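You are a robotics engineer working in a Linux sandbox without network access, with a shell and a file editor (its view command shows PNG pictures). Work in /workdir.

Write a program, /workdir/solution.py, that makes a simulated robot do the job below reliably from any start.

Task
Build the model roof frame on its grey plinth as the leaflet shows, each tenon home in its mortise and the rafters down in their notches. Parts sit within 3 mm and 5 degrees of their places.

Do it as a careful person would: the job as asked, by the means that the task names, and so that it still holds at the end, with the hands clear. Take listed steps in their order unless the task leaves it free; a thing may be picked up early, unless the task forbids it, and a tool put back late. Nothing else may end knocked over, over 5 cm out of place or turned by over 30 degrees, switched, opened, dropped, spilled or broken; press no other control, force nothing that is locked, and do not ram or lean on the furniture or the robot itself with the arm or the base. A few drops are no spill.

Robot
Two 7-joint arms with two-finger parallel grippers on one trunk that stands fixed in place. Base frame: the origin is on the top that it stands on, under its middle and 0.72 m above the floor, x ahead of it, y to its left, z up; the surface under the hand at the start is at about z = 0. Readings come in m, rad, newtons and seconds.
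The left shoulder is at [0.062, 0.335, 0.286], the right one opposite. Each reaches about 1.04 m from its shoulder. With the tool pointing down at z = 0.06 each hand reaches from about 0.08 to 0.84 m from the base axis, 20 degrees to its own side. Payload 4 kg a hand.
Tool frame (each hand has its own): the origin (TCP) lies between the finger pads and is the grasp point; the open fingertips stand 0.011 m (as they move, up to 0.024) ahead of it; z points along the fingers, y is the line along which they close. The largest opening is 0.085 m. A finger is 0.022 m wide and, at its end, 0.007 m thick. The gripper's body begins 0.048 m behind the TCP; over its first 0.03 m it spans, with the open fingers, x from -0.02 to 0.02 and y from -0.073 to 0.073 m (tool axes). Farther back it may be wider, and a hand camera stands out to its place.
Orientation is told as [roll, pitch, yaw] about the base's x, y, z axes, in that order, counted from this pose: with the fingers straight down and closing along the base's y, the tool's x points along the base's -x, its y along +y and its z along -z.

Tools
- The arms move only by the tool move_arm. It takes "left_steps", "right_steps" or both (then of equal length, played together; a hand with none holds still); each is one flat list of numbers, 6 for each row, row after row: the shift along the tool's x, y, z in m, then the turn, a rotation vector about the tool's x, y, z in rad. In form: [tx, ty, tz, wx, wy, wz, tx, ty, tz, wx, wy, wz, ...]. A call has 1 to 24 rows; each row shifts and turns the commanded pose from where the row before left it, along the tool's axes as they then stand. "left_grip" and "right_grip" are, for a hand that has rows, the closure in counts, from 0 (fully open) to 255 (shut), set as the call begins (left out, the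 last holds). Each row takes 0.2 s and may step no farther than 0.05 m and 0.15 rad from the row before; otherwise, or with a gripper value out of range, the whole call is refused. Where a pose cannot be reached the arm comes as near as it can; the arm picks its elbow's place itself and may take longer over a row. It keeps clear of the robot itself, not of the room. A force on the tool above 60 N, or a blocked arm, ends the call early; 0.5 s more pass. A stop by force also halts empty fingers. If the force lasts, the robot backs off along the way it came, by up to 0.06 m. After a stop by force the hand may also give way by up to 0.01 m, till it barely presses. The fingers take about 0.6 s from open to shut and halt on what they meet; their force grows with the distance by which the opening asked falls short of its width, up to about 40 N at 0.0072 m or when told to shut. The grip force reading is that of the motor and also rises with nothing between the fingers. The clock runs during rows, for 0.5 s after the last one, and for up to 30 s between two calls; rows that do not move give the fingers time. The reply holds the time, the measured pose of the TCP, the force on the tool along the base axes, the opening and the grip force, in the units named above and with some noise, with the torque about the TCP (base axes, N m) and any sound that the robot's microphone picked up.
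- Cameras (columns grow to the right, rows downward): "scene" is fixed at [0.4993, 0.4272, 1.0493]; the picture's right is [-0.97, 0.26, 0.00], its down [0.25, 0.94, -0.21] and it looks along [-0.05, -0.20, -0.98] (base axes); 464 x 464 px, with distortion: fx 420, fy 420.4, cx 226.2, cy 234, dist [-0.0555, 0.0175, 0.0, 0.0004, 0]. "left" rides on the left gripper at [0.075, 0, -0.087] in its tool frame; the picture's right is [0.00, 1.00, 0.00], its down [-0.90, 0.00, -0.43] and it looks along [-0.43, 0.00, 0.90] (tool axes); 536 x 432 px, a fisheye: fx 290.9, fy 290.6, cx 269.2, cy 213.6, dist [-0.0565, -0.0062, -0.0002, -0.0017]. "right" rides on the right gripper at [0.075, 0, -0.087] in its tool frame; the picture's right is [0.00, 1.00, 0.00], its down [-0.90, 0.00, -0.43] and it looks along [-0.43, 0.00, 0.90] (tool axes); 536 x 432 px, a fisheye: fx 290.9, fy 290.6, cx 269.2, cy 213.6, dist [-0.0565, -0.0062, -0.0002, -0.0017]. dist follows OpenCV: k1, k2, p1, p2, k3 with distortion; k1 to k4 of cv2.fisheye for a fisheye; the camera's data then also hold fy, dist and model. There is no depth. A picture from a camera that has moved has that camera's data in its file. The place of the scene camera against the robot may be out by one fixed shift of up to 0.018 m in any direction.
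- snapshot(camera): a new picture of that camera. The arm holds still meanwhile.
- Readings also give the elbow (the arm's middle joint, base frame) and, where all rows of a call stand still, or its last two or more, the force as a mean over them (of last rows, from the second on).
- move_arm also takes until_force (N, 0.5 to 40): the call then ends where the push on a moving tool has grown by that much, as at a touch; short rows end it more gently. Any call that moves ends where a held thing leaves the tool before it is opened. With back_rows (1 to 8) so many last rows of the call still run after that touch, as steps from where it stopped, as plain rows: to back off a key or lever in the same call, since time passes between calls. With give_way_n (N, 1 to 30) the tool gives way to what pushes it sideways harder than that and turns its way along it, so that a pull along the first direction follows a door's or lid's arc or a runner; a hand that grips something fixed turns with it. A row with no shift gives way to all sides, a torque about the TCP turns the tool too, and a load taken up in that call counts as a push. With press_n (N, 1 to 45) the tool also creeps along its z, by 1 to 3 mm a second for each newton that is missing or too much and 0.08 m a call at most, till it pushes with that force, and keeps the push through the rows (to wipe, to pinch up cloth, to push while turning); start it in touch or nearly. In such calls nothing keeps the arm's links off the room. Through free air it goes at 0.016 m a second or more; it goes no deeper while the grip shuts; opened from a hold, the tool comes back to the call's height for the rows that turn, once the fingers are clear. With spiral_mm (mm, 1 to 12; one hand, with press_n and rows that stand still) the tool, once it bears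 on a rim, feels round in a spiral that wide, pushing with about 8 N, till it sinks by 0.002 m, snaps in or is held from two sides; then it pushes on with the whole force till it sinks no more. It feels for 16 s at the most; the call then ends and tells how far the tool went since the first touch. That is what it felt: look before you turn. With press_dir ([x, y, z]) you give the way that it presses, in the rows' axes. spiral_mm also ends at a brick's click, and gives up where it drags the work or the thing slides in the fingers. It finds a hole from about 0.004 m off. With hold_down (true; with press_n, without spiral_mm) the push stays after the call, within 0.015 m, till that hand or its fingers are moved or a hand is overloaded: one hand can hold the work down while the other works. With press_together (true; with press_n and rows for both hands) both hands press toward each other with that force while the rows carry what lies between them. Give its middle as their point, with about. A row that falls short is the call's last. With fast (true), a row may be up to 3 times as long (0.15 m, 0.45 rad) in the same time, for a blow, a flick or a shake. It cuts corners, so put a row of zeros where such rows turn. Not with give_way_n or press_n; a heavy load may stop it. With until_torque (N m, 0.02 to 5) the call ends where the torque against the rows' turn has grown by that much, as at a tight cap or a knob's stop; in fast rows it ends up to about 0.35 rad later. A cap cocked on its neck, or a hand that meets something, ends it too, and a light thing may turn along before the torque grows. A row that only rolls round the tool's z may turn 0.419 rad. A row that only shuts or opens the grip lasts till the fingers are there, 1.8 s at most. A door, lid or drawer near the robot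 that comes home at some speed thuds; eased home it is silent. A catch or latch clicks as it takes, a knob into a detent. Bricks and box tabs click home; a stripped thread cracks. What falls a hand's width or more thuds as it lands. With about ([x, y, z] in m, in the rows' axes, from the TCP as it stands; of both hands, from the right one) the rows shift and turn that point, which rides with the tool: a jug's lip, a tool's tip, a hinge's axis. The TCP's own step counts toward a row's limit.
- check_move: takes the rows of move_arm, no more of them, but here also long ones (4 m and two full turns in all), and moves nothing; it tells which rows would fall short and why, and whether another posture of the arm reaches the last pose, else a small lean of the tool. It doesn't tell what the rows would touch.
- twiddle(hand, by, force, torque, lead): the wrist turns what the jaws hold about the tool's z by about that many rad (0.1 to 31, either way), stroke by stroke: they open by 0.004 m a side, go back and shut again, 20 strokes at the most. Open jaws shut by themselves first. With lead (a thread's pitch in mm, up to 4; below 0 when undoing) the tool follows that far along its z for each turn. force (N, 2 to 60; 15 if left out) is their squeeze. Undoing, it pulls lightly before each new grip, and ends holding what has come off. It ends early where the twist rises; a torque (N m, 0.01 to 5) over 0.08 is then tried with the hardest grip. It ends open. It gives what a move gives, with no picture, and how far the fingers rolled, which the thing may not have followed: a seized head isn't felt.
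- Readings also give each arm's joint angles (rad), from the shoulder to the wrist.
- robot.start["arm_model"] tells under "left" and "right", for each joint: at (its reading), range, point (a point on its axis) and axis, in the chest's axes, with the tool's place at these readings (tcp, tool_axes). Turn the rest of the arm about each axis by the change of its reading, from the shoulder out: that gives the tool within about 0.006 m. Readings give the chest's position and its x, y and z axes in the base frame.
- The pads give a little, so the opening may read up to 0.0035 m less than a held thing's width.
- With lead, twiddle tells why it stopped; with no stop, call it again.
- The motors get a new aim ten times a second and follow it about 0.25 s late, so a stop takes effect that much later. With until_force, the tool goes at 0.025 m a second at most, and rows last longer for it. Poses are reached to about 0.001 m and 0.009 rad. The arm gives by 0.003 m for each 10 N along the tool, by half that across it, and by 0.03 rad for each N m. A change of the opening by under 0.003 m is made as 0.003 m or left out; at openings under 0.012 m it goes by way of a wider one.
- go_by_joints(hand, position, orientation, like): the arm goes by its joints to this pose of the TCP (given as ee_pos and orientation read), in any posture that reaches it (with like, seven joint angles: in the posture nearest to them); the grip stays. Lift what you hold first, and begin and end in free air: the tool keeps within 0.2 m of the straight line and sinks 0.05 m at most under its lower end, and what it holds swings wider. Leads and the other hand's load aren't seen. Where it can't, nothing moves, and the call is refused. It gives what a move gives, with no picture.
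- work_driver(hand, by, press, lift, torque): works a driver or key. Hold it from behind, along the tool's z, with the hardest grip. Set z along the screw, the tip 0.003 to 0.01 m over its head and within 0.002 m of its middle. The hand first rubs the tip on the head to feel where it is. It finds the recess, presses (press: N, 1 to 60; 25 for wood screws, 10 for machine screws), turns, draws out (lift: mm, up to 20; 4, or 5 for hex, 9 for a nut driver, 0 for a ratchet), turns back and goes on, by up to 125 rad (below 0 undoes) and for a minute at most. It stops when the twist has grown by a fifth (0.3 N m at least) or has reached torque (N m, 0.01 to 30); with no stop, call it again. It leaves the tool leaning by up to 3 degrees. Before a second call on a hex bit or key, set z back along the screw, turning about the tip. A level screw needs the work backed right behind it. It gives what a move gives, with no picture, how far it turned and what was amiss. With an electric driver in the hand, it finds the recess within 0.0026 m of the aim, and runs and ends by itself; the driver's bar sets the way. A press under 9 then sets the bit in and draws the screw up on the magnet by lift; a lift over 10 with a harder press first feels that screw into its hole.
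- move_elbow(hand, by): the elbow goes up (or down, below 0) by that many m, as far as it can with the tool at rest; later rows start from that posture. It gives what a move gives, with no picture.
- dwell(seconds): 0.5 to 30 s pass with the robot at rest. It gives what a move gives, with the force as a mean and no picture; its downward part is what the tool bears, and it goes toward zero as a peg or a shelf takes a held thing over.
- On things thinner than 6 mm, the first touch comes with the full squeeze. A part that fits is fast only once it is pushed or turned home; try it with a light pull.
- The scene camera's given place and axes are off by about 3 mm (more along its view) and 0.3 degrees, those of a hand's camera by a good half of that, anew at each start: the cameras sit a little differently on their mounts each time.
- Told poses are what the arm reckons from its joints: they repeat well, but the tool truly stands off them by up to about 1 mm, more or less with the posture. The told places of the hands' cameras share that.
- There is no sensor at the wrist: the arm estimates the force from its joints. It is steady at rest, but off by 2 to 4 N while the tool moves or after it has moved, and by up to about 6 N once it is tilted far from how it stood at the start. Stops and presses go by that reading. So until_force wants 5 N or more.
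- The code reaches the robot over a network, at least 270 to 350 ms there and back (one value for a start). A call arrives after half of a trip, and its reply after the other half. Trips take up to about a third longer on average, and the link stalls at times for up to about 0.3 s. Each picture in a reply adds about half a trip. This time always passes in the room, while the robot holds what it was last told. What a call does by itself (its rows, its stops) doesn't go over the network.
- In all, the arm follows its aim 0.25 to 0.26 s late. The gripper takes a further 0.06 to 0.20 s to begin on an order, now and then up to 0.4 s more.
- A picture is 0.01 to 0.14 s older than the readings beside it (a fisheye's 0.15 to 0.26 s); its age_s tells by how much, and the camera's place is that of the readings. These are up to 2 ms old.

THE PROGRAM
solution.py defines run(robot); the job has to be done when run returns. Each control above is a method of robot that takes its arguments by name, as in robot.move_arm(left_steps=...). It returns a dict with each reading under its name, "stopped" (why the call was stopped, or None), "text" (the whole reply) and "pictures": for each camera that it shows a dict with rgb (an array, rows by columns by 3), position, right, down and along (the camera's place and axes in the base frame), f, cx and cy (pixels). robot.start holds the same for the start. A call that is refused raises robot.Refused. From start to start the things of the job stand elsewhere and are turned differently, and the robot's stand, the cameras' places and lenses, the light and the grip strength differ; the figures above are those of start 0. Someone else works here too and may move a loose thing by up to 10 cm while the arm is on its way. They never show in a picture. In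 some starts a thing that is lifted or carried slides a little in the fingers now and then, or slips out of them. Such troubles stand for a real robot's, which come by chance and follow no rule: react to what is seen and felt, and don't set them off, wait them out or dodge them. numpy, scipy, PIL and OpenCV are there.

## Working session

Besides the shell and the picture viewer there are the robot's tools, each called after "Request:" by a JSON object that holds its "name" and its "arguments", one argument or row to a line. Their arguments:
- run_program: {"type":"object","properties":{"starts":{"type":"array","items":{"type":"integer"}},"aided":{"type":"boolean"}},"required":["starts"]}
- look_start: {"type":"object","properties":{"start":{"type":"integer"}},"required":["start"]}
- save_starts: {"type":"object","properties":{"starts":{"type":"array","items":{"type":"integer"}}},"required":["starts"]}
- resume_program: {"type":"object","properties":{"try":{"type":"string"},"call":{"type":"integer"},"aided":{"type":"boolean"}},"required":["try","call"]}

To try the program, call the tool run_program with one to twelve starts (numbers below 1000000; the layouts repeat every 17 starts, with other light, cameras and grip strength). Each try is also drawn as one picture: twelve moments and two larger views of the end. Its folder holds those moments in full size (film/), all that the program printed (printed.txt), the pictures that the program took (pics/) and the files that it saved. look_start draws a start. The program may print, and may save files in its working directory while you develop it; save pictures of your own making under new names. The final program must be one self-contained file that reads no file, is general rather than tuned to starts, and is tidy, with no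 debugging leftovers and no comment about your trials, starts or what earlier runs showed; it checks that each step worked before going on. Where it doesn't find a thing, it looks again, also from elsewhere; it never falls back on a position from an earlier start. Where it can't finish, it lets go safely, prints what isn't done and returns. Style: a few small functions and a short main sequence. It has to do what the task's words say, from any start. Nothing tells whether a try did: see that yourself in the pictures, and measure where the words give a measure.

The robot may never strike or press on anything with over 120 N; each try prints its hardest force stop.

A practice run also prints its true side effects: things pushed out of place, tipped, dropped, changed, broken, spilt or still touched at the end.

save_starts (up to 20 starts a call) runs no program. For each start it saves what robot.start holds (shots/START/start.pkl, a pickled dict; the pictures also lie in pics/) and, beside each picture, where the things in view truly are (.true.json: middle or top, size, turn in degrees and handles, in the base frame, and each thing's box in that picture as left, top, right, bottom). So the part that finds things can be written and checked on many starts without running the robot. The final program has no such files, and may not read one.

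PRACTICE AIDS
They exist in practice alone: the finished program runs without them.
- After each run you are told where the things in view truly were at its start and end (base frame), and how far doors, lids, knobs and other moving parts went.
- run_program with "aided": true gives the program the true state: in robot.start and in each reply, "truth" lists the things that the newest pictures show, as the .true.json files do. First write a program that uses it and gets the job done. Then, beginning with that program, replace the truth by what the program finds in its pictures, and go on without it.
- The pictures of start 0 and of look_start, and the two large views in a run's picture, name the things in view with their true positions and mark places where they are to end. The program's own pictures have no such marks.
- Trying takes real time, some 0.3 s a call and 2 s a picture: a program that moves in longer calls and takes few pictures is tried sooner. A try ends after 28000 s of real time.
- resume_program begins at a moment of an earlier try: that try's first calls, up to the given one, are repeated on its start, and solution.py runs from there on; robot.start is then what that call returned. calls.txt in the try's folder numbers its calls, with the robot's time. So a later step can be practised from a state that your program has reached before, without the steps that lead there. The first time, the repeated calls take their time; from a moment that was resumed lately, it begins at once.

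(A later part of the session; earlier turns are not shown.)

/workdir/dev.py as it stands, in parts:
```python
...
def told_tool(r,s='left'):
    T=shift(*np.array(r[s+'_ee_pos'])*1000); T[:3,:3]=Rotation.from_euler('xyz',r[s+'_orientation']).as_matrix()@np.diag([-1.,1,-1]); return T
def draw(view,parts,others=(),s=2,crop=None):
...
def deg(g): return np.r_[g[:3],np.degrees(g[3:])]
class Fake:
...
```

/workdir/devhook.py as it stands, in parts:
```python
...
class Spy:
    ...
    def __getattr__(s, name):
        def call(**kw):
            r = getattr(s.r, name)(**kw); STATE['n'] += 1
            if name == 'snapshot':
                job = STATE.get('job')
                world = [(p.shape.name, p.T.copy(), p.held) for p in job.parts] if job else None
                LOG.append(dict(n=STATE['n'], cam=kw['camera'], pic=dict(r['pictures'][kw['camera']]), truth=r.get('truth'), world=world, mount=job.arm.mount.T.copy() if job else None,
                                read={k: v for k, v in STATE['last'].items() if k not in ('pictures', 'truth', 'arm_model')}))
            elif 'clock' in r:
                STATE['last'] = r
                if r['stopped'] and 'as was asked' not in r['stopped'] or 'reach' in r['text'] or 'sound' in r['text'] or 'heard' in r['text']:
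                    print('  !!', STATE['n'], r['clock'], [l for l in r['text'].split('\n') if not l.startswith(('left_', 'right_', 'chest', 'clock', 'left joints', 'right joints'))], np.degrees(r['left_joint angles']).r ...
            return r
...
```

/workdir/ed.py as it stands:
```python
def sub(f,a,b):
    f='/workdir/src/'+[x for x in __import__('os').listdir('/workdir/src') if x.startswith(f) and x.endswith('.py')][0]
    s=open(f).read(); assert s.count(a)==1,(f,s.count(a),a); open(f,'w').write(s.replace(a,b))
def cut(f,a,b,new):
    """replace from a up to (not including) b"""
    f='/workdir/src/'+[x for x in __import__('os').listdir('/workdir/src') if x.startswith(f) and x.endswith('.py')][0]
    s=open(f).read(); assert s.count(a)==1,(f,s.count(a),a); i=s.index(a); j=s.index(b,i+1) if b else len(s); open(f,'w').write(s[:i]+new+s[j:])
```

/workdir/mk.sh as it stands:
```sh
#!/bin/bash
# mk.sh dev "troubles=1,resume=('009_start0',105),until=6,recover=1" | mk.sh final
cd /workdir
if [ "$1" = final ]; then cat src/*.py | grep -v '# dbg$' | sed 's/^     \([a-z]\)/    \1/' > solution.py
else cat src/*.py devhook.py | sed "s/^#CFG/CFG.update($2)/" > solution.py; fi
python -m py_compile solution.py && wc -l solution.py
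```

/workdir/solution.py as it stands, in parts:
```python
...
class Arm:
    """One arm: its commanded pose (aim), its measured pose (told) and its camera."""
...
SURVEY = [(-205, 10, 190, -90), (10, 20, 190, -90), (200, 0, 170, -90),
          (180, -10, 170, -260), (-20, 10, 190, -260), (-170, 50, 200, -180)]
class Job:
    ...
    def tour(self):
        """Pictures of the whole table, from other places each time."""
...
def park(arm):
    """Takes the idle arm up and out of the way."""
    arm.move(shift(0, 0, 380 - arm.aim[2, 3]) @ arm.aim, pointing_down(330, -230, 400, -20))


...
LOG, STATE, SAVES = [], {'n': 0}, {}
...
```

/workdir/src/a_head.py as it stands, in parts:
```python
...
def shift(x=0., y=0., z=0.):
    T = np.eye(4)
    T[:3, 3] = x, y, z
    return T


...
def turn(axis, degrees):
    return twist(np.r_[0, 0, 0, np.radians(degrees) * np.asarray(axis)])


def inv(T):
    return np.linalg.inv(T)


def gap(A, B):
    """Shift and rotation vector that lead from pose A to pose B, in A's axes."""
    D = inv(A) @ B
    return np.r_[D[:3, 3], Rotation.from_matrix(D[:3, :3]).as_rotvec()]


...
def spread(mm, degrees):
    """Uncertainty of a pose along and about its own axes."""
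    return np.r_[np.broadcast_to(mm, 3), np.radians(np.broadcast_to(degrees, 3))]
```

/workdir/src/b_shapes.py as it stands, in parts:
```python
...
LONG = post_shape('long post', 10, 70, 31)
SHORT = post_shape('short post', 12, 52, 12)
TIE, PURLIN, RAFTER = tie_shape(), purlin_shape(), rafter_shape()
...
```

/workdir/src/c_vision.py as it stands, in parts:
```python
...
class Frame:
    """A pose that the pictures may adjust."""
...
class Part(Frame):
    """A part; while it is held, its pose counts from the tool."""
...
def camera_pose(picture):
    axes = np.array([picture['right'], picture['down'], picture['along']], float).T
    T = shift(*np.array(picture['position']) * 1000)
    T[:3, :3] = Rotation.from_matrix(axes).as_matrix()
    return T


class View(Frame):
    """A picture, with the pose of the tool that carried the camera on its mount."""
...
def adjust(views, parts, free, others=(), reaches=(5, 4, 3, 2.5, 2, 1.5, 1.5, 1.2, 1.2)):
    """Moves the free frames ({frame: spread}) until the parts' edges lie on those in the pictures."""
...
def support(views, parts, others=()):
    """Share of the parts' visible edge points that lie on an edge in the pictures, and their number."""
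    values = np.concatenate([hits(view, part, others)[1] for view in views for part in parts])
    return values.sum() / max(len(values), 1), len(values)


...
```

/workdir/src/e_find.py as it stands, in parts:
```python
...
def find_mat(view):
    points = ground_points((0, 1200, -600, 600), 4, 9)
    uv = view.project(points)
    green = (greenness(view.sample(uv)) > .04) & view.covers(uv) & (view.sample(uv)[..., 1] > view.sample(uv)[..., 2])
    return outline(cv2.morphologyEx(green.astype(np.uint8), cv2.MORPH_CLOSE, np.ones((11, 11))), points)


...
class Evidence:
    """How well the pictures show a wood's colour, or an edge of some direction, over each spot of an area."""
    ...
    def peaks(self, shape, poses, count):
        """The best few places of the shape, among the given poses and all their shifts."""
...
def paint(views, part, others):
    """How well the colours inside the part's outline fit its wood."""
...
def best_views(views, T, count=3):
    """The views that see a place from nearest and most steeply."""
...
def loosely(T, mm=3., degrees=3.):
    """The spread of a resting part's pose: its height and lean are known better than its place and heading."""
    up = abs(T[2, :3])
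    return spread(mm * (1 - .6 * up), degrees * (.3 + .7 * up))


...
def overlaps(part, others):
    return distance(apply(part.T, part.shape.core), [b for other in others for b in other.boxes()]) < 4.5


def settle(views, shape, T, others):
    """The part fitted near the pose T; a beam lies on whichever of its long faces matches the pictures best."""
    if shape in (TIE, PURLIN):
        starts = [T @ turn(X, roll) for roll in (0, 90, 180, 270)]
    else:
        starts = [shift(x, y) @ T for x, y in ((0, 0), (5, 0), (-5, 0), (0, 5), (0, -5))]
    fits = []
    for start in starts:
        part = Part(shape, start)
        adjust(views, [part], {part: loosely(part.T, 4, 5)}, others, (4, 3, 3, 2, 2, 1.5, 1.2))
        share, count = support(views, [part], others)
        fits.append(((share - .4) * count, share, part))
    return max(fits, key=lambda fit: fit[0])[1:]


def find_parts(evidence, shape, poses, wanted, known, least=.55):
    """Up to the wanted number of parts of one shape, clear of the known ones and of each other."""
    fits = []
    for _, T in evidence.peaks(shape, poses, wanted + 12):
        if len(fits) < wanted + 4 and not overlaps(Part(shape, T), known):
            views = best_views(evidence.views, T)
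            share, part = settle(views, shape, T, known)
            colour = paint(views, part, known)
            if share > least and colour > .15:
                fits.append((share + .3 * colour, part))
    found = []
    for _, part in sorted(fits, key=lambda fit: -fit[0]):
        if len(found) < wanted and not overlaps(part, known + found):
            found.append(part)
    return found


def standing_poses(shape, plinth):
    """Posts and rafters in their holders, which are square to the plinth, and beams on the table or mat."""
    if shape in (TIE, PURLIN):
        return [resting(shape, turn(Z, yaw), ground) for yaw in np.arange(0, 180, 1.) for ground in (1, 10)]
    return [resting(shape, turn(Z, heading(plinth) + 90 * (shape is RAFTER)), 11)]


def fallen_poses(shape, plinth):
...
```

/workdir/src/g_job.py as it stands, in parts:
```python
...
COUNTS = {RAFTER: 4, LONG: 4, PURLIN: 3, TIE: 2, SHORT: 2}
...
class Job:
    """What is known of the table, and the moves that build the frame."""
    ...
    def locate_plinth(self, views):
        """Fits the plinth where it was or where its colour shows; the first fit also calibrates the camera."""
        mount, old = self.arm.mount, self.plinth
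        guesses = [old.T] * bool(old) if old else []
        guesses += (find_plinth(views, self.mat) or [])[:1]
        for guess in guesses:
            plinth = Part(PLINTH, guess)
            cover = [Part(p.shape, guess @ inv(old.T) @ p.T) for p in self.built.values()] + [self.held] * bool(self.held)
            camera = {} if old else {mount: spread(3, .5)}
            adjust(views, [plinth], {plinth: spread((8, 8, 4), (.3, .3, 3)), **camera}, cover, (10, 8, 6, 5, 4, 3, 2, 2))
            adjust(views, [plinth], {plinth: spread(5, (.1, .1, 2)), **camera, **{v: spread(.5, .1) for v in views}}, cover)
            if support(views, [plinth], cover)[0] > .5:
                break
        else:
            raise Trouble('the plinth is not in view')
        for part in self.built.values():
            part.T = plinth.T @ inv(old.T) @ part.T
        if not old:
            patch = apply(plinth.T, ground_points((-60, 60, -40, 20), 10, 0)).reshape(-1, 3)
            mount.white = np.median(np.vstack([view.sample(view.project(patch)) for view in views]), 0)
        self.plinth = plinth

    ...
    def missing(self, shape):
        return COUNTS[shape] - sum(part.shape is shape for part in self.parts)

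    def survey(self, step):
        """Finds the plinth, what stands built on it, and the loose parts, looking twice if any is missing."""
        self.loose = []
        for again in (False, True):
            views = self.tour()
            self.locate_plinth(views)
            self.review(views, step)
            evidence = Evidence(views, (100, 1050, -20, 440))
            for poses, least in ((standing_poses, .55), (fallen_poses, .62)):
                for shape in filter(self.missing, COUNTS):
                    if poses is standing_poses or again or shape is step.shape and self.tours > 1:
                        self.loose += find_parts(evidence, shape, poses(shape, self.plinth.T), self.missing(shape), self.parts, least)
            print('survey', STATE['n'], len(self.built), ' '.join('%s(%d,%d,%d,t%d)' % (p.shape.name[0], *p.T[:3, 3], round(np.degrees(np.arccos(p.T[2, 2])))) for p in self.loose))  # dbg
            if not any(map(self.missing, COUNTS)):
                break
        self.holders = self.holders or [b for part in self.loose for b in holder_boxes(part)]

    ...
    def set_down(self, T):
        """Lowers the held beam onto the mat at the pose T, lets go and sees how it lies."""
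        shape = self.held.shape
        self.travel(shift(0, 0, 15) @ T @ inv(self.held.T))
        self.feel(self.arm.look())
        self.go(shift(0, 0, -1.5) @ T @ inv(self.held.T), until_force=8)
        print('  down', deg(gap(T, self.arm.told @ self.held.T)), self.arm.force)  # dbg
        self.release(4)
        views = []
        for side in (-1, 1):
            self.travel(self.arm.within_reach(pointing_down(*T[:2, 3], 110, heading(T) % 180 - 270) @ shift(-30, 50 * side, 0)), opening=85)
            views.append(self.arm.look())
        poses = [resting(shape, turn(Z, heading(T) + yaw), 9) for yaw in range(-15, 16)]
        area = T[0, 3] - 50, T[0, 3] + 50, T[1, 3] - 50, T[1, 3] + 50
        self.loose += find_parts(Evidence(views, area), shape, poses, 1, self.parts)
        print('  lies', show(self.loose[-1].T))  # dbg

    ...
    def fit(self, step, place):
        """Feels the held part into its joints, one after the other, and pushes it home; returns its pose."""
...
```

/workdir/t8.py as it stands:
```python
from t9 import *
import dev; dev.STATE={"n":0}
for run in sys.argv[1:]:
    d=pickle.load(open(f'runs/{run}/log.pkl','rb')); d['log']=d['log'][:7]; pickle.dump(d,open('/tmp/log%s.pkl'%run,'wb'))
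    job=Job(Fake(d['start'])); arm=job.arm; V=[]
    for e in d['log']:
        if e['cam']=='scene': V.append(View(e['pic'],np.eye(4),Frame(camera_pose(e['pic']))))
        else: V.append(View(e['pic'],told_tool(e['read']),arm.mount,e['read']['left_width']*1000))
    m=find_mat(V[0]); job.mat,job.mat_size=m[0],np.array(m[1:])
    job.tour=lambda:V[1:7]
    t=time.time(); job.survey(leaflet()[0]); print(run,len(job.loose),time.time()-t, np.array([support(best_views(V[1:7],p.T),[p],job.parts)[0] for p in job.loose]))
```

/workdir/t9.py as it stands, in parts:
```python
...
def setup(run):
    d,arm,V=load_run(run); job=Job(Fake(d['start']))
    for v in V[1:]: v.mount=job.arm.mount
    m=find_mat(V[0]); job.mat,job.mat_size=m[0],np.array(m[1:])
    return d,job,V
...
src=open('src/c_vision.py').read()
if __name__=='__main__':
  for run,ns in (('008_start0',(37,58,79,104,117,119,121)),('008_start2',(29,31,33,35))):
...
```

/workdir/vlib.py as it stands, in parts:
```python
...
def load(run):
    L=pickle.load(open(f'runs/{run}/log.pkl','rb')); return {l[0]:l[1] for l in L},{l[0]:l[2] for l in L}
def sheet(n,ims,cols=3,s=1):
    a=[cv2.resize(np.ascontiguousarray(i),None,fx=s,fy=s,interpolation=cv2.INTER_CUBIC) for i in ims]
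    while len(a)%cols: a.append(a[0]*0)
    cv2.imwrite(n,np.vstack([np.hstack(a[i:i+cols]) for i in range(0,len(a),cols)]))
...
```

```bash
cd /workdir && python - <<'E'
from ed import *
sub('g','spread((8, 8, 4), (.3, .3, 3))','spread((8, 8, .3), (.3, .3, 3))')
sub('g','{plinth: spread(5, (.1, .1, 2))','{plinth: spread((5, 5, .2), (.1, .1, 2))')
sub('g','''            for poses, least in ((standing_poses, .55), (fallen_poses, .62)):
                for shape in filter(self.missing, COUNTS):
                    if poses is standing_poses or again or shape is step.shape and self.tours > 1:
                        self.loose += find_parts(evidence, shape, poses(shape, self.plinth.T), self.missing(shape), self.parts, least)
''','''            for poses, least in ((standing_poses, .52), (fallen_poses, .64)):
                for shape in filter(self.missing, COUNTS):
                    self.loose += find_parts(evidence, shape, poses(shape, self.plinth.T), self.missing(shape), self.parts, least)
''')
sub('g','for again in (False, True):','for _ in range(2):')
E
cat >> t8.py <<'E'
    ev=Evidence(V[1:7],(100,1050,-20,440)); print('   mount',deg(gap(inv(arm.told)@camera_pose(d['start']['pictures']['left']),arm.mount.T)),job.plinth.T[:3,3])
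    for sh in COUNTS:
        for poses in (standing_poses,fallen_poses):
            g=find_parts(ev,sh,poses(sh,job.plinth.T),1,job.parts,.4)
            if g: bv=best_views(V[1:7],g[0].T); print('   ghost',sh.name,poses.__name__,g[0].T[:3,3].round(),'%.2f %d'%support(bv,g,job.parts),'%.2f'%paint(bv,g[0],job.parts))
E
export OMP_NUM_THREADS=1; python t8.py 009_start0 009_start4 008_start2 006_start1 006_start3 > v/o0 & python t8.py 007_start11 007_start12 007_start13 007_start16 > v/o1; wait; cat v/o0 v/o1 | grep -v seated | cut -c1-150
```

```text
survey 0 0 r(313,160,66,t0) r(175,161,66,t0) r(267,160,66,t0) r(221,160,66,t0) l(292,337,68,t0) l(243,290,66,t1) l(195,290,67,t1) l(291,289,67,t0) n(7
009_start0 15 13.903539180755615 [0.89 0.83 0.83 0.82 0.81 0.83 0.88 0.73 0.98 0.9  0.91 0.93 0.88 0.77 0.81]
   mount [ 1.08 -0.19  0.55 -0.07  0.11 -0.17] [496.59 187.46  31.02]
   ghost rafter pair standing_poses [194. 166.  68.] 0.44 243 0.38
   ghost rafter pair fallen_poses [804. 327.  27.] 0.53 494 0.38
   ghost long post standing_poses [218. 288.  68.] 0.47 180 0.48
   ghost long post fallen_poses [835. 430.   9.] 0.69 94 0.56
   ghost short post standing_poses [212. 293.  49.] 0.40 87 0.60
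   ghost short post fallen_poses [825. 424.   9.] 0.70 49 0.61
survey 0 0 r(303,156,66,t0) r(257,158,66,t0) r(210,160,66,t0) r(165,162,66,t0) l(289,334,66,t0) l(286,286,66,t1) l(190,291,66,t0) l(238,288,67,t0) n(7
009_start4 15 14.791206359863281 [0.88 0.86 0.8  0.76 0.79 0.74 0.84 0.75 0.96 0.91 0.86 0.89 0.77 0.72 0.78]
   mount [ 1.94 -0.99  0.17  0.    0.15  0.01] [487.02 175.26  31.02]
   ghost rafter pair standing_poses [153. 168.  62.] 0.54 163 0.49
   ghost rafter pair fallen_poses [811. 310.   6.] 0.55 409 0.59
   ghost long post standing_poses [221. 289.  68.] 0.44 142 0.42
   ghost long post fallen_poses [831. 436.   9.] 0.52 51 0.61
   ghost short post standing_poses [220. 289.  50.] 0.46 97 0.32
   ghost short post fallen_poses [464. 353.   9.] 0.50 246 0.61
survey 0 0 r(333,169,66,t0) r(286,171,66,t0) r(240,173,66,t1) r(195,173,66,t1) l(314,299,66,t0) l(218,302,66,t0) l(265,301,67,t1) l(315,347,67,t0) n(7
008_start2 15 14.71750259399414 [0.8  0.81 0.79 0.74 0.68 0.76 0.68 0.57 0.96 0.86 0.87 0.96 0.98 0.68 0.65]
   mount [-0.28 -2.51 -0.28 -0.06 -0.25 -0.02] [516.18 192.51  31.01]
   ghost rafter pair fallen_poses [837. 332.   5.] 0.43 497 0.62
   ghost long post standing_poses [240. 345.  66.] 0.40 178 0.36
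   ghost long post fallen_poses [837. 438.  29.] 0.48 63 0.74
   ghost short post fallen_poses [823. 428.  40.] 0.43 62 0.72
survey 0 0 r(379,177,66,t0) r(333,178,66,t0) r(286,179,66,t1) r(241,179,67,t0) l(310,307,67,t1) l(359,355,67,t1) l(262,308,66,t0) l(358,307,66,t0) n(7
006_start1 15 12.531866073608398 [0.88 0.81 0.82 0.83 0.87 0.79 0.86 0.77 0.98 0.92 0.93 0.97 0.94 0.78 0.69]
   mount [ 0.62  1.97  1.7  -0.07  0.06 -0.12] [562.43 203.54  31.02]
   ghost rafter pair fallen_poses [882. 351.   4.] 0.57 458 0.56
   ghost long post fallen_poses [911. 225.  26.] 0.52 331 0.70
   ghost tie beam fallen_poses [921. 205.  27.] 0.46 321 0.83
   ghost short post standing_poses [281. 309.  47.] 0.46 136 0.50
   ghost short post fallen_poses [907. 192.  21.] 0.52 262 0.41
survey 0 0 r(325,160,66,t0) r(186,160,66,t0) r(232,160,66,t0) r(278,160,66,t0) l(254,289,67,t0) l(303,337,66,t1) l(206,290,66,t1) l(302,289,67,t1) n(7
006_start3 15 12.569856882095337 [0.87 0.86 0.85 0.79 0.84 0.82 0.84 0.73 0.98 0.94 0.87 0.98 0.88 0.79 0.71]
   mount [ 1.3  -1.14 -1.19  0.16 -0.04 -0.05] [507.71 187.27  31.01]
   ghost rafter pair standing_poses [221. 161.  67.] 0.58 208 0.17
   ghost rafter pair fallen_poses [349. 332.   7.] 0.42 458 0.50
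   ghost long post standing_poses [228. 289.  66.] 0.41 214 0.49
   ghost long post fallen_poses [846. 435.   9.] 0.59 65 0.59
   ghost short post fallen_poses [821. 415.  18.] 0.74 65 0.56
survey 0 0 r(326,151,66,t0) r(280,151,66,t0) r(234,152,66,t0) r(188,152,66,t0) l(256,281,67,t1) l(304,329,66,t1) l(208,281,66,t1) l(304,280,65,t0) n(7
007_start11 15 13.078715562820435 [0.87 0.81 0.8  0.81 0.81 0.79 0.86 0.7  0.95 0.91 0.88 0.97 0.93 0.72 0.73]
   mount [ 0.85 -1.62 -0.89 -0.23  0.06  0.18] [509.3 178.2  31. ]
   ghost rafter pair fallen_poses [825.  76.   6.] 0.51 446 0.52
   ghost long post fallen_poses [835. 430.   9.] 0.67 73 0.63
   ghost short post standing_poses [227. 281.  47.] 0.43 143 0.56
   ghost short post fallen_poses [825. 423.   9.] 0.78 43 0.64
survey 0 0 r(296,150,67,t0) r(250,150,67,t0) r(204,150,67,t0) r(159,150,67,t0) l(273,279,67,t1) l(224,279,67,t0) l(273,328,67,t1) l(176,279,67,t1) n(6
007_start12 15 14.474019527435303 [0.84 0.79 0.76 0.77 0.76 0.82 0.68 0.82 0.97 0.91 0.89 0.76 0.73 0.77 0.57]
   mount [ 0.09  0.25 -1.1  -0.21  0.08 -0.1 ] [478.83 179.56  31.  ]
   ghost rafter pair fallen_poses [796. 321.   5.] 0.50 482 0.61
   ghost long post standing_poses [206. 322.  67.] 0.46 108 0.41
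   ghost long post fallen_poses [860. 246.  28.] 0.46 277 0.60
   ghost tie beam fallen_poses [377. 371.  28.] 0.42 251 0.64
   ghost short post fallen_poses [858. 251.  28.] 0.45 228 0.61
survey 0 0 r(312,168,67,t0) r(266,169,67,t0) r(220,171,67,t0) r(174,172,67,t1) l(293,298,67,t1) l(245,299,67,t0) l(294,346,67,t1) l(197,301,67,t0) n(7
007_start13 15 17.753198385238647 [0.84 0.79 0.73 0.74 0.71 0.8  0.64 0.78 0.93 0.91 0.99 0.91 0.81 0.72 0.88]
   mount [-0.14 -0.34 -3.23  0.03  0.15 -0.13] [495.84 191.19  30.99]
   ghost rafter pair fallen_poses [820. 140.  37.] 0.44 528 0.56
   ghost long post standing_poses [226. 296.  67.] 0.45 153 0.43
   ghost long post fallen_poses [853. 277.  15.] 0.44 311 0.74
survey 0 0 r(386,146,66,t0) r(340,149,66,t0) r(293,152,66,t0) r(247,155,66,t1) l(370,277,65,t0) l(322,279,66,t0) l(274,283,66,t1) l(327,326,66,t3) n(7
007_start16 15 13.768415689468384 [0.83 0.76 0.75 0.77 0.79 0.79 0.8  0.66 0.96 0.85 0.66 0.98 0.81 0.72 0.57]
   mount [-2.15  0.01 -0.79 -0.37 -0.07 -0.13] [570.   164.53  30.99]
   ghost rafter pair fallen_poses [882. 285.  26.] 0.51 457 0.52
   ghost long post fallen_poses [306. 271.   9.] 0.57 83 0.33
   ghost tie beam standing_poses [318. 271.   9.] 0.61 96 0.52
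   ghost short post fallen_poses [877. 437.  29.] 0.59 60 0.46
```

```bash
cd /workdir && python - <<'E'
from ed import *
cut('e','def settle(','def standing_poses','''def settle(views, shape, T, others):
    """The best fit near the pose T, over a beam's four faces or over both kinds of post."""
    if shape in (TIE, PURLIN):
        starts = [Part(shape, T @ turn(X, roll)) for roll in (0, 90, 180, 270)]
    else:
        starts = [Part(shape, shift(x, y) @ T) for x, y in ((0, 0), (5, 0), (-5, 0), (0, 5), (0, -5))]
    if shape is LONG and T[2, 2] > .9:
        starts += [Part(SHORT, part.T @ shift(0, 0, LONG.low[2] - SHORT.low[2])) for part in starts]

    def worth(part):
        adjust(views, [part], {part: loosely(part.T, 4, 5)}, others, (4, 3, 3, 2, 2, 1.5, 1.2))
        share, count = support(views, [part], others)
        return (share - .4) * count
    return max(starts, key=worth)


def credit(views, part, others):
    """How far to believe in a part: by its edges in all the views and in the second best, and by its colour."""
    shares = [support([view], [part], others) for view in views]
    second = sorted(share * count / (count + 8) for share, count in shares)[-2]
    return (support(views, [part], others)[0] + second) / 2 * min(1, paint(views, part, others) / .2)


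def find_parts(evidence, shape, poses, wanted, known, least):
    """Up to the wanted number of parts of one shape, clear of the known ones and of each other."""
    fits, found = [], []
    for _, T in evidence.peaks(shape, poses, wanted + 12):
        if not overlaps(Part(shape, T), known + [part for value, part in fits if value > .72]):
            views = best_views(evidence.views, T)
            part = settle(views, shape, T, known)
            fits.append((credit(views, part, known), part))
    for value, part in sorted(fits, key=lambda fit: -fit[0]):
        if value > least and part.shape is shape and len(found) < wanted and not overlaps(part, known + found):
            part.value = value  # dbg
            found.append(part)
    return found


''')
sub('g','shape, poses, 1, self.parts)','shape, poses, 1, self.parts, .55)')
sub('g','(standing_poses, .52), (fallen_poses, .64)','(standing_poses, .48), (fallen_poses, .6)')
E
sed -i "s/np.array(\[support(best_views(V\[1:7\],p.T),\[p\],job.parts)\[0\] for p in job.loose\])/' '.join('%s%.2f'%(p.shape.name[0],p.value) for p in job.loose)/; s/'%.2f'%paint(bv,g\[0\],job.parts)/'%.2f'%g[0].value/" t8.py
export OMP_NUM_THREADS=1; python t8.py 009_start0 009_start4 008_start2 006_start1 006_start3 > v/o0 & python t8.py 007_start11 007_start12 007_start13 007_start16 > v/o1; wait; cat v/o0 v/o1 | grep -v 'seated\|mount' | grep -v '^survey' | cut -c1-150; grep survey v/o1 | cut -c1-330
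```

```text
009_start0 15 11.756086826324463 r0.87 r0.82 r0.80 r0.75 l0.77 l0.76 l0.75 l0.65 n0.97 n0.90 n0.88 t0.90 t0.84 s0.73 s0.70
   ghost rafter pair standing_poses [194. 166.  68.] 0.44 243 0.44
   ghost rafter pair fallen_poses [862. 317.  35.] 0.51 395 0.50
   ghost long post standing_poses [218. 288.  68.] 0.47 180 0.46
   ghost short post fallen_poses [842. 303.  18.] 0.57 213 0.55
009_start4 15 13.990474224090576 r0.86 r0.85 r0.71 r0.66 l0.75 l0.71 l0.71 l0.70 n0.94 n0.89 n0.84 t0.87 t0.72 s0.72 s0.69
   ghost rafter pair standing_poses [153. 168.  62.] 0.54 163 0.51
   ghost rafter pair fallen_poses [811. 310.   6.] 0.55 409 0.52
   ghost long post fallen_poses [429. 356.   6.] 0.53 242 0.50
   ghost short post standing_poses [220. 289.  50.] 0.46 97 0.41
   ghost short post fallen_poses [464. 353.   9.] 0.50 246 0.54
008_start2 15 12.858678102493286 r0.78 r0.78 r0.76 r0.65 l0.69 l0.68 l0.67 l0.52 n0.95 n0.85 n0.84 t0.95 t0.93 s0.62 s0.57
   ghost rafter pair fallen_poses [837. 332.   5.] 0.43 497 0.42
006_start1 15 11.7905433177948 r0.85 r0.80 r0.77 r0.77 l0.81 l0.77 l0.76 l0.73 n0.96 n0.91 n0.91 t0.93 t0.91 s0.70 s0.62
   ghost rafter pair fallen_poses [882. 351.   4.] 0.57 458 0.56
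   ghost long post fallen_poses [911. 225.  26.] 0.52 331 0.52
   ghost tie beam fallen_poses [921. 205.  27.] 0.46 321 0.47
   ghost short post standing_poses [281. 309.  47.] 0.46 136 0.40
   ghost short post fallen_poses [900. 170.  29.] 0.47 276 0.51
006_start3 15 8.510809659957886 r0.85 r0.81 r0.80 r0.78 l0.80 l0.79 l0.77 l0.66 n0.96 n0.93 n0.85 t0.94 t0.87 s0.73 s0.67
   ghost rafter pair standing_poses [221. 161.  67.] 0.58 208 0.47
   ghost rafter pair fallen_poses [144. 130.   6.] 0.50 105 0.45
   ghost long post fallen_poses [813. 408.  40.] 0.50 112 0.41
007_start11 15 11.875861406326294 r0.84 r0.80 r0.75 r0.75 l0.77 l0.77 l0.73 l0.66 n0.94 n0.90 n0.85 t0.93 t0.91 s0.69 s0.64
   ghost rafter pair fallen_poses [825.  76.   6.] 0.51 446 0.49
   ghost long post standing_poses [236. 277.  65.] 0.38 214 0.41
007_start12 15 13.802985429763794 r0.82 r0.78 r0.71 r0.67 l0.78 l0.75 l0.73 l0.64 n0.96 n0.90 n0.87 t0.73 t0.70 s0.72 s0.52
   ghost rafter pair fallen_poses [796. 321.   5.] 0.50 482 0.48
   ghost long post fallen_poses [602. 354.  10.] 0.53 257 0.51
   ghost short post fallen_poses [612. 354.  10.] 0.49 218 0.47
007_start13 15 13.500368595123291 r0.82 r0.78 r0.69 r0.65 l0.75 l0.70 l0.69 l0.60 n0.91 n0.88 n0.87 t0.96 t0.91 s0.74 s0.67
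   ghost rafter pair fallen_poses [804. 325.  35.] 0.47 532 0.45
   ghost long post standing_poses [226. 296.  67.] 0.45 153 0.41
   ghost long post fallen_poses [853. 277.  15.] 0.44 311 0.43
007_start16 15 13.603496551513672 r0.80 r0.75 r0.73 r0.70 l0.76 l0.73 l0.71 l0.59 n0.94 n0.84 n0.62 t0.94 t0.77 s0.66 s0.54
   ghost rafter pair fallen_poses [882. 285.  26.] 0.51 457 0.48
   ghost long post fallen_poses [306. 271.   9.] 0.57 83 0.49
   ghost tie beam standing_poses [318. 271.   9.] 0.61 96 0.62
survey 0 0 r(326,151,66,t0) r(280,151,66,t0) r(234,152,66,t0) r(188,152,66,t0) l(208,281,66,t1) l(256,281,67,t1) l(304,329,66,t1) l(304,280,65,t0) n(714,201,17,t0) n(818,258,17,t0) n(762,201,17,t0) t(682,284,17,t0) t(418,316,17,t1) s(209,329,48,t1) s(257,329,48,t0)
survey 0 0 r(296,150,67,t0) r(250,150,67,t0) r(204,150,67,t0) r(159,150,67,t0) l(224,279,67,t0) l(273,279,67,t1) l(176,279,67,t1) l(273,328,67,t1) n(684,205,16,t0) n(780,205,16,t0) n(903,194,7,t0) t(372,379,9,t90) t(586,373,9,t90) s(224,327,48,t0) s(177,328,49,t1)
survey 0 0 r(312,168,67,t0) r(266,169,67,t0) r(220,171,67,t0) r(174,172,67,t1) l(245,299,67,t0) l(293,298,67,t1) l(197,301,67,t0) l(294,346,67,t1) n(798,207,16,t0) n(746,161,17,t1) n(868,250,8,t89) t(606,297,16,t0) t(407,331,17,t1) s(199,349,48,t1) s(246,347,48,t1)
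survey 0 0 r(386,146,66,t0) r(340,149,66,t0) r(293,152,66,t0) r(247,155,66,t1) l(370,277,65,t0) l(322,279,66,t0) l(274,283,66,t1) l(327,326,66,t3) n(776,177,17,t2) n(824,174,17,t1) n(922,139,16,t5) t(668,296,17,t0) t(507,326,16,t0) s(278,330,48,t1) s(372,326,48,t2)
```

```bash
cd /workdir && cat > t15.py <<'E'
from t9 import *
import dev; dev.STATE={"n":0}
def quick(run):
    d=pickle.load(open('/tmp/log%s.pkl'%run,'rb')); job=Job(Fake(d['start'])); V=[]
    for e in d['log']:
        if e['cam']=='scene': V.append(View(e['pic'],np.eye(4),Frame(camera_pose(e['pic']))))
        else: V.append(View(e['pic'],told_tool(e['read']),job.arm.mount,e['read']['left_width']*1000))
    m=find_mat(V[0]); job.mat,job.mat_size=m[0],np.array(m[1:]); job.tour=lambda:V[1:7]
    return job,V[1:7]
if __name__=='__main__':
    job,vs=quick('007_start16'); job.locate_plinth(vs)
    ev=Evidence(vs,(100,1050,-20,440))
    for s,T in ev.peaks(LONG,standing_poses(LONG,job.plinth.T),16):
        bv=best_views(vs,T); p=settle(bv,LONG,T,[job.plinth])
        print('%.3f'%s,T[:2,3],p.shape.name,p.T[:3,3],'%.2f'%credit(bv,p,[]),[vs.index(v) for v in bv],['%.2f %d'%support([v],[p]) for v in vs])
    P=[Part(LONG,shift(373,325,66.5)@turn(Z,-3.5)),Part(SHORT,shift(326,327,48)@turn(Z,-3.5))]
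    sheet('v/a.png',[draw(v,P,[],2) for v in (vs[0],vs[5])],2,.9)
E
python t15.py
```

```text
0.562 [274. 282.] long post [274.46 283.06  66.07] 0.71 [0, 5, 4] ['0.85 49', '0.29 25', '0.00 0', '0.31 13', '0.74 118', '0.62 72']
0.493 [324. 280.] long post [322.88 279.97  66.63] 0.73 [0, 5, 4] ['0.79 63', '0.23 41', '0.00 0', '0.69 32', '0.78 93', '0.73 118']
0.469 [284. 280.] long post [278.83 280.92  68.51] 0.31 [0, 5, 4] ['0.22 50', '0.35 25', '0.00 0', '0.31 13', '0.67 118', '0.14 63']
0.451 [334. 278.] long post [326.5  278.41  68.55] 0.45 [0, 5, 4] ['0.24 67', '0.21 50', '0.00 0', '0.68 31', '0.59 96', '0.49 81']
0.439 [372. 278.] long post [370.82 277.31  65.96] 0.76 [0, 5, 1] ['0.75 90', '0.89 55', '0.00 0', '0.73 47', '0.80 68', '0.77 120']
0.438 [330. 326.] long post [327.77 326.92  66.31] 0.59 [0, 5, 4] ['0.67 101', '0.35 35', '0.00 0', '0.38 42', '0.12 17', '0.65 58']
0.432 [264. 284.] long post [273.06 283.38  68.17] 0.51 [0, 5, 4] ['0.62 53', '0.13 23', '0.00 0', '0.36 11', '0.53 119', '0.39 54']
0.429 [372. 326.] long post [372.77 326.06  66.22] 0.49 [0, 5, 4] ['0.42 105', '0.47 41', '0.00 0', '0.83 31', '0.00 0', '0.73 116']
0.416 [294. 282.] long post [294.21 280.91  66.51] 0.37 [0, 5, 4] ['0.43 51', '0.30 27', '0.00 0', '0.05 20', '0.41 119', '0.27 69']
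0.414 [340. 324.] long post [339.51 319.67  66.25] 0.35 [0, 5, 4] ['0.45 69', '0.11 45', '0.00 0', '0.15 46', '0.11 13', '0.36 83']
0.412 [300. 324.] long post [293.71 323.77  66.93] 0.40 [0, 5, 4] ['0.45 57', '0.20 26', '0.00 0', '0.18 28', '0.29 32', '0.44 79']
0.409 [312. 280.] long post [313.53 285.55  66.22] 0.30 [0, 5, 4] ['0.26 62', '0.03 34', '0.00 0', '0.31 29', '0.64 91', '0.20 112']
0.384 [382. 322.] long post [374.93 324.06  65.66] 0.34 [0, 5, 4] ['0.24 65', '0.47 34', '0.00 0', '0.61 35', '0.00 0', '0.60 116']
0.379 [320. 328.] short post [325.9  327.8   48.73] 0.60 [0, 5, 4] ['0.64 83', '0.44 39', '0.00 0', '0.48 43', '0.25 22', '0.69 58']
0.376 [288. 330.] long post [281.34 329.59  66.11] 0.45 [0, 5, 4] ['0.60 72', '0.61 20', '0.00 0', '0.19 25', '0.35 27', '0.45 72']
0.363 [382. 276.] short post [379.68 276.18  47.61] 0.35 [0, 5, 1] ['0.60 62', '0.36 42', '0.00 0', '0.24 65', '0.26 62', '0.24 82']
```

View /workdir/v/a.png

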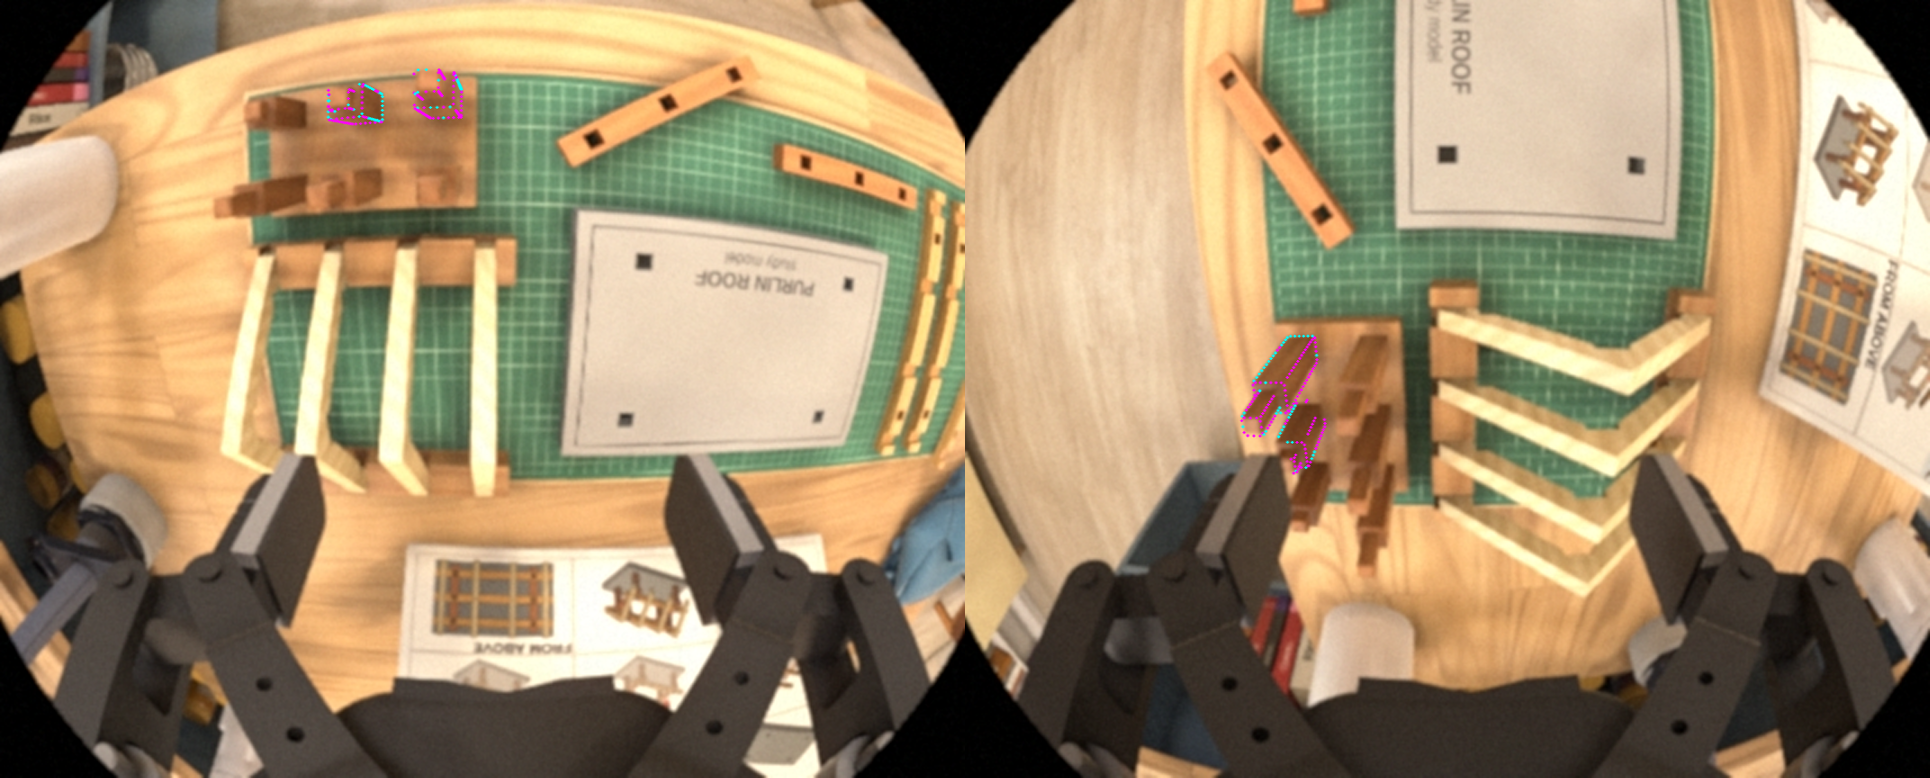

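```bash
cd /workdir && cat > x1.py <<'E'

def _run(robot):
    job = Job(robot); STATE['job'] = job
    park(Arm(robot, 'right'))
    SURVEY.extend([(-120, 125, 175, -90), (-100, -60, 175, -90), (-160, -40, 175, -135), (-150, 130, 175, -135), (-200, 130, 185, -180), (-200, 10, 175, -180), (-200, 0, 175, -230), (-130, 60, 175, -260)])
    job.tour()
E
./mk.sh dev "" && cat x1.py >> solution.py
```

```text
1276 solution.py
```

Request:
{"name": "run_program", "arguments": {
  "starts": [16,2]
}}

```text
start 16: the program ran to its end; ended at 51 s after 31 calls; force stops 0; side effects: none; picture: runs/012_start16/film.png
truly, at the start (base frame, m): model plinth middle [0.569, 0.165, 0.02], turned 177.0 degrees; long model post middle [0.37, 0.278, 0.067], turned 177.0 degrees; long model post middle [0.322, 0.28, 0.067], turned 177.0 degrees; long model post middle [0.274, 0.283, 0.067], turned 177.0 degrees; long model post middle [0.373, 0.326, 0.067], turned 177.0 degrees; model tie beam middle [0.667, 0.296, 0.017], turned -93.0 degrees; short model post middle [0.325, 0.328, 0.048], turned 177.0 degrees; model tie beam middle [0.506, 0.327, 0.017], turned -61.0 degrees; short model post middle [0.277, 0.331, 0.048], turned 177.0 degrees; notched model beam middle [0.775, 0.178, 0.017], turned -93.0 degrees; notched model beam middle [0.823, 0.175, 0.017], turned -93.0 degrees; notched model beam middle [0.921, 0.14, 0.015], turned 74.0 degrees; model rafter pair middle [0.386, 0.148, 0.067], turned 177.0 degrees; model rafter pair middle [0.34, 0.15, 0.067], turned 177.0 degrees; model rafter pair middle [0.294, 0.153, 0.067], turned 177.0 degrees; model rafter pair middle [0.248, 0.156, 0.067], turned 177.0 degrees
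truly, at the end (base frame, m): model plinth middle [0.569, 0.165, 0.02], turned 177.0 degrees; long model post middle [0.37, 0.278, 0.067], turned 177.0 degrees; long model post middle [0.322, 0.28, 0.067], turned 177.0 degrees; long model post middle [0.274, 0.283, 0.067], turned 177.0 degrees; long model post middle [0.373, 0.326, 0.067], turned 177.0 degrees; model tie beam middle [0.667, 0.296, 0.017], turned -93.0 degrees; short model post middle [0.325, 0.328, 0.048], turned 177.0 degrees; model tie beam middle [0.506, 0.327, 0.017], turned -61.0 degrees; short model post middle [0.277, 0.331, 0.048], turned 177.0 degrees; notched model beam middle [0.775, 0.178, 0.017], turned -93.0 degrees; notched model beam middle [0.823, 0.175, 0.017], turned -93.0 degrees; notched model beam middle [0.921, 0.14, 0.015], turned 74.0 degrees; model rafter pair middle [0.386, 0.148, 0.067], turned 177.0 degrees; model rafter pair middle [0.34, 0.15, 0.067], turned 177.0 degrees; model rafter pair middle [0.294, 0.153, 0.067], turned 177.0 degrees; model rafter pair middle [0.248, 0.156, 0.067], turned 177.0 degrees
real 61 cpu 1 calls 31 pics 15

start 2: the program ran to its end; ended at 46 s after 31 calls; force stops 0; side effects: none; picture: runs/012_start2/film.png
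truly, at the start (base frame, m): model plinth middle [0.516, 0.192, 0.02], turned 178.0 degrees; long model post middle [0.315, 0.3, 0.067], turned 178.0 degrees; long model post middle [0.267, 0.301, 0.067], turned 178.0 degrees; long model post middle [0.219, 0.303, 0.067], turned 178.0 degrees; long model post middle [0.316, 0.348, 0.067], turned 178.0 degrees; model tie beam middle [0.611, 0.327, 0.017], turned -92.0 degrees; short model post middle [0.268, 0.349, 0.048], turned 178.0 degrees; model tie beam middle [0.429, 0.332, 0.017], turned -92.0 degrees; short model post middle [0.22, 0.351, 0.048], turned 178.0 degrees; notched model beam middle [0.703, 0.16, 0.017], turned -104.0 degrees; notched model beam middle [0.77, 0.209, 0.017], turned -92.0 degrees; notched model beam middle [0.818, 0.208, 0.017], turned -92.0 degrees; model rafter pair middle [0.334, 0.17, 0.067], turned 178.0 degrees; model rafter pair middle [0.288, 0.172, 0.067], turned 178.0 degrees; model rafter pair middle [0.242, 0.173, 0.067], turned 178.0 degrees; model rafter pair middle [0.196, 0.175, 0.067], turned 178.0 degrees
truly, at the end (base frame, m): model plinth middle [0.516, 0.192, 0.02], turned 178.0 degrees; long model post middle [0.315, 0.3, 0.067], turned 178.0 degrees; long model post middle [0.267, 0.301, 0.067], turned 178.0 degrees; long model post middle [0.219, 0.303, 0.067], turned 178.0 degrees; long model post middle [0.316, 0.348, 0.067], turned 178.0 degrees; model tie beam middle [0.611, 0.327, 0.017], turned -92.0 degrees; short model post middle [0.268, 0.349, 0.048], turned 178.0 degrees; model tie beam middle [0.429, 0.332, 0.017], turned -92.0 degrees; short model post middle [0.22, 0.351, 0.048], turned 178.0 degrees; notched model beam middle [0.703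, 0.16, 0.017], turned -104.0 degrees; notched model beam middle [0.77, 0.209, 0.017], turned -92.0 degrees; notched model beam middle [0.818, 0.208, 0.017], turned -92.0 degrees; model rafter pair middle [0.334, 0.17, 0.067], turned 178.0 degrees; model rafter pair middle [0.288, 0.172, 0.067], turned 178.0 degrees; model rafter pair middle [0.242, 0.173, 0.067], turned 178.0 degrees; model rafter pair middle [0.196, 0.175, 0.067], turned 178.0 degrees
real 57 cpu 1 calls 31 pics 15
```

```bash
cd /workdir && cat > t16.py <<'E'
from t9 import *
import dev; dev.STATE={"n":0}
ims=[]
for run in ('012_start16','012_start2'):
    d,job,V=setup(run); vs=V[1:]; job.locate_plinth(vs[:6]); P=job.plinth.T
    posts=[Part(s,P@shift(x,y,z-31)) for s,x,y,z in [(LONG,-204,102,66.5),(LONG,-252,102,66.5),(LONG,-300,102,66.5),(LONG,-204,150,66.5),(SHORT,-252,150,48),(SHORT,-300,150,48)]]
    adjust(vs,posts,{p:loosely(p.T) for p in posts})
    for i,v in enumerate(vs):
        out=[]
        for p in posts:
            q=Part(SHORT,p.T@shift(0,0,-18)) if p.shape is LONG else Part(LONG,p.T@shift(0,0,18))
            out.append('%.2f/%.2f %3d'%(support([v],[p])[0],support([v],[q])[0],support([v],[p])[1]))
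        print(i,' | '.join(out))
    if not ims: ims=[v.rgb[...,::-1].astype(np.uint8) for v in vs[6:]]
sheet('v/a.png',ims,4,.85)
E
python t16.py; grep '!!' runs/012*/debug.txt | cut -c1-200
```

```text
0 0.73/0.44  73 | 0.72/0.47  76 | 0.82/0.61  61 | 0.61/0.53  71 | 0.64/0.37  77 | 0.73/0.48  78
1 0.86/0.54  55 | 0.30/0.11  44 | 0.19/0.22  25 | 0.76/0.52  34 | 0.18/0.17  25 | 0.82/0.64  14
2 0.00/0.00   0 | 0.00/0.00   0 | 0.00/0.00   0 | 0.00/0.00   0 | 0.00/0.00   0 | 0.00/0.00   0
3 0.78/0.60  47 | 0.76/0.76  33 | 0.31/0.25  13 | 0.65/0.67  33 | 0.39/0.36  46 | 0.31/0.24  26
4 0.72/0.50  68 | 0.85/0.56 100 | 0.74/0.47 108 | 0.00/0.00   0 | 0.08/0.08  28 | 0.33/0.32  30
5 0.88/0.59  54 | 0.46/0.26  47 | 0.52/0.15  42 | 0.70/0.51 117 | 0.72/0.41  83 | 0.71/0.37  95
6 0.86/0.64  60 | 0.71/0.49 101 | 0.79/0.52 104 | 0.69/0.46 119 | 0.68/0.33  74 | 0.79/0.42  84
7 0.74/0.41 120 | 0.88/0.50  84 | 0.66/0.49  38 | 0.00/0.00   0 | 0.77/0.68  17 | 0.67/0.33   6
8 0.78/0.56 119 | 0.82/0.53 116 | 0.70/0.40 114 | 0.70/0.49 117 | 0.68/0.31  78 | 0.83/0.47  86
9 0.60/0.54 120 | 0.62/0.44 111 | 0.71/0.47 103 | 0.68/0.47 119 | 0.75/0.45  78 | 0.69/0.44  39
10 0.66/0.45 119 | 0.75/0.54 123 | 0.83/0.51 113 | 0.72/0.51  71 | 0.68/0.34  45 | 0.73/0.45  52
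11 0.76/0.55 119 | 0.73/0.54 115 | 0.74/0.41 114 | 0.70/0.57 122 | 0.61/0.39  80 | 0.04/0.08   9
12 0.77/0.47 117 | 0.76/0.49 108 | 0.70/0.52 111 | 0.67/0.35  66 | 0.75/0.38  95 | 0.56/0.34  85
13 0.81/0.59 116 | 0.79/0.53 108 | 0.80/0.45 108 | 0.74/0.55 108 | 0.74/0.77  23 | 0.51/0.21  60
0 0.63/0.38  29 | 0.57/0.58  63 | 0.80/0.66  65 | 0.77/0.62  84 | 0.56/0.37  79 | 0.74/0.41  82
1 0.73/0.66  66 | 0.21/0.15  39 | 0.31/0.31  23 | 0.69/0.42  42 | 0.19/0.17  25 | 0.31/0.47  13
2 0.00/0.00   0 | 0.00/0.00   0 | 0.00/0.00   0 | 0.00/0.00   0 | 0.00/0.00   0 | 0.00/0.00   0
3 0.78/0.63  43 | 0.68/0.68  28 | 0.00/0.00   4 | 0.67/0.64  44 | 0.45/0.42  41 | 0.04/0.04  21
4 0.59/0.37  68 | 0.75/0.46  99 | 0.68/0.50 108 | 0.00/0.00   0 | 0.35/0.48  31 | 0.26/0.21  41
5 0.67/0.48  74 | 0.58/0.33  48 | 0.44/0.28  42 | 0.66/0.51 117 | 0.74/0.42  81 | 0.68/0.48  90
6 0.70/0.46  60 | 0.68/0.49 107 | 0.69/0.57 104 | 0.68/0.45 120 | 0.69/0.37  74 | 0.75/0.41  84
7 0.73/0.47 114 | 0.79/0.44  68 | 0.69/0.65  42 | 0.00/0.00   0 | 0.18/0.15   5 | 0.00/0.00   0
8 0.72/0.51 119 | 0.75/0.41 116 | 0.66/0.41 123 | 0.69/0.44 120 | 0.58/0.20  78 | 0.71/0.35  84
9 0.60/0.30 123 | 0.63/0.35 111 | 0.81/0.57 119 | 0.69/0.49 119 | 0.71/0.39  97 | 0.58/0.39  31
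10 0.57/0.32 119 | 0.73/0.43 123 | 0.68/0.45 114 | 0.82/0.57  96 | 0.80/0.64  79 | 0.79/0.60  95
11 0.71/0.60 119 | 0.78/0.45  98 | 0.75/0.48 114 | 0.79/0.47 122 | 0.63/0.30  82 | 0.11/0.73   9
12 0.66/0.41 117 | 0.76/0.50 108 | 0.72/0.51 111 | 0.65/0.38  67 | 0.78/0.33  92 | 0.56/0.29  85
13 0.69/0.46 112 | 0.76/0.58 108 | 0.73/0.51 106 | 0.76/0.59 108 | 0.52/0.55  23 | 0.38/0.24  61
```

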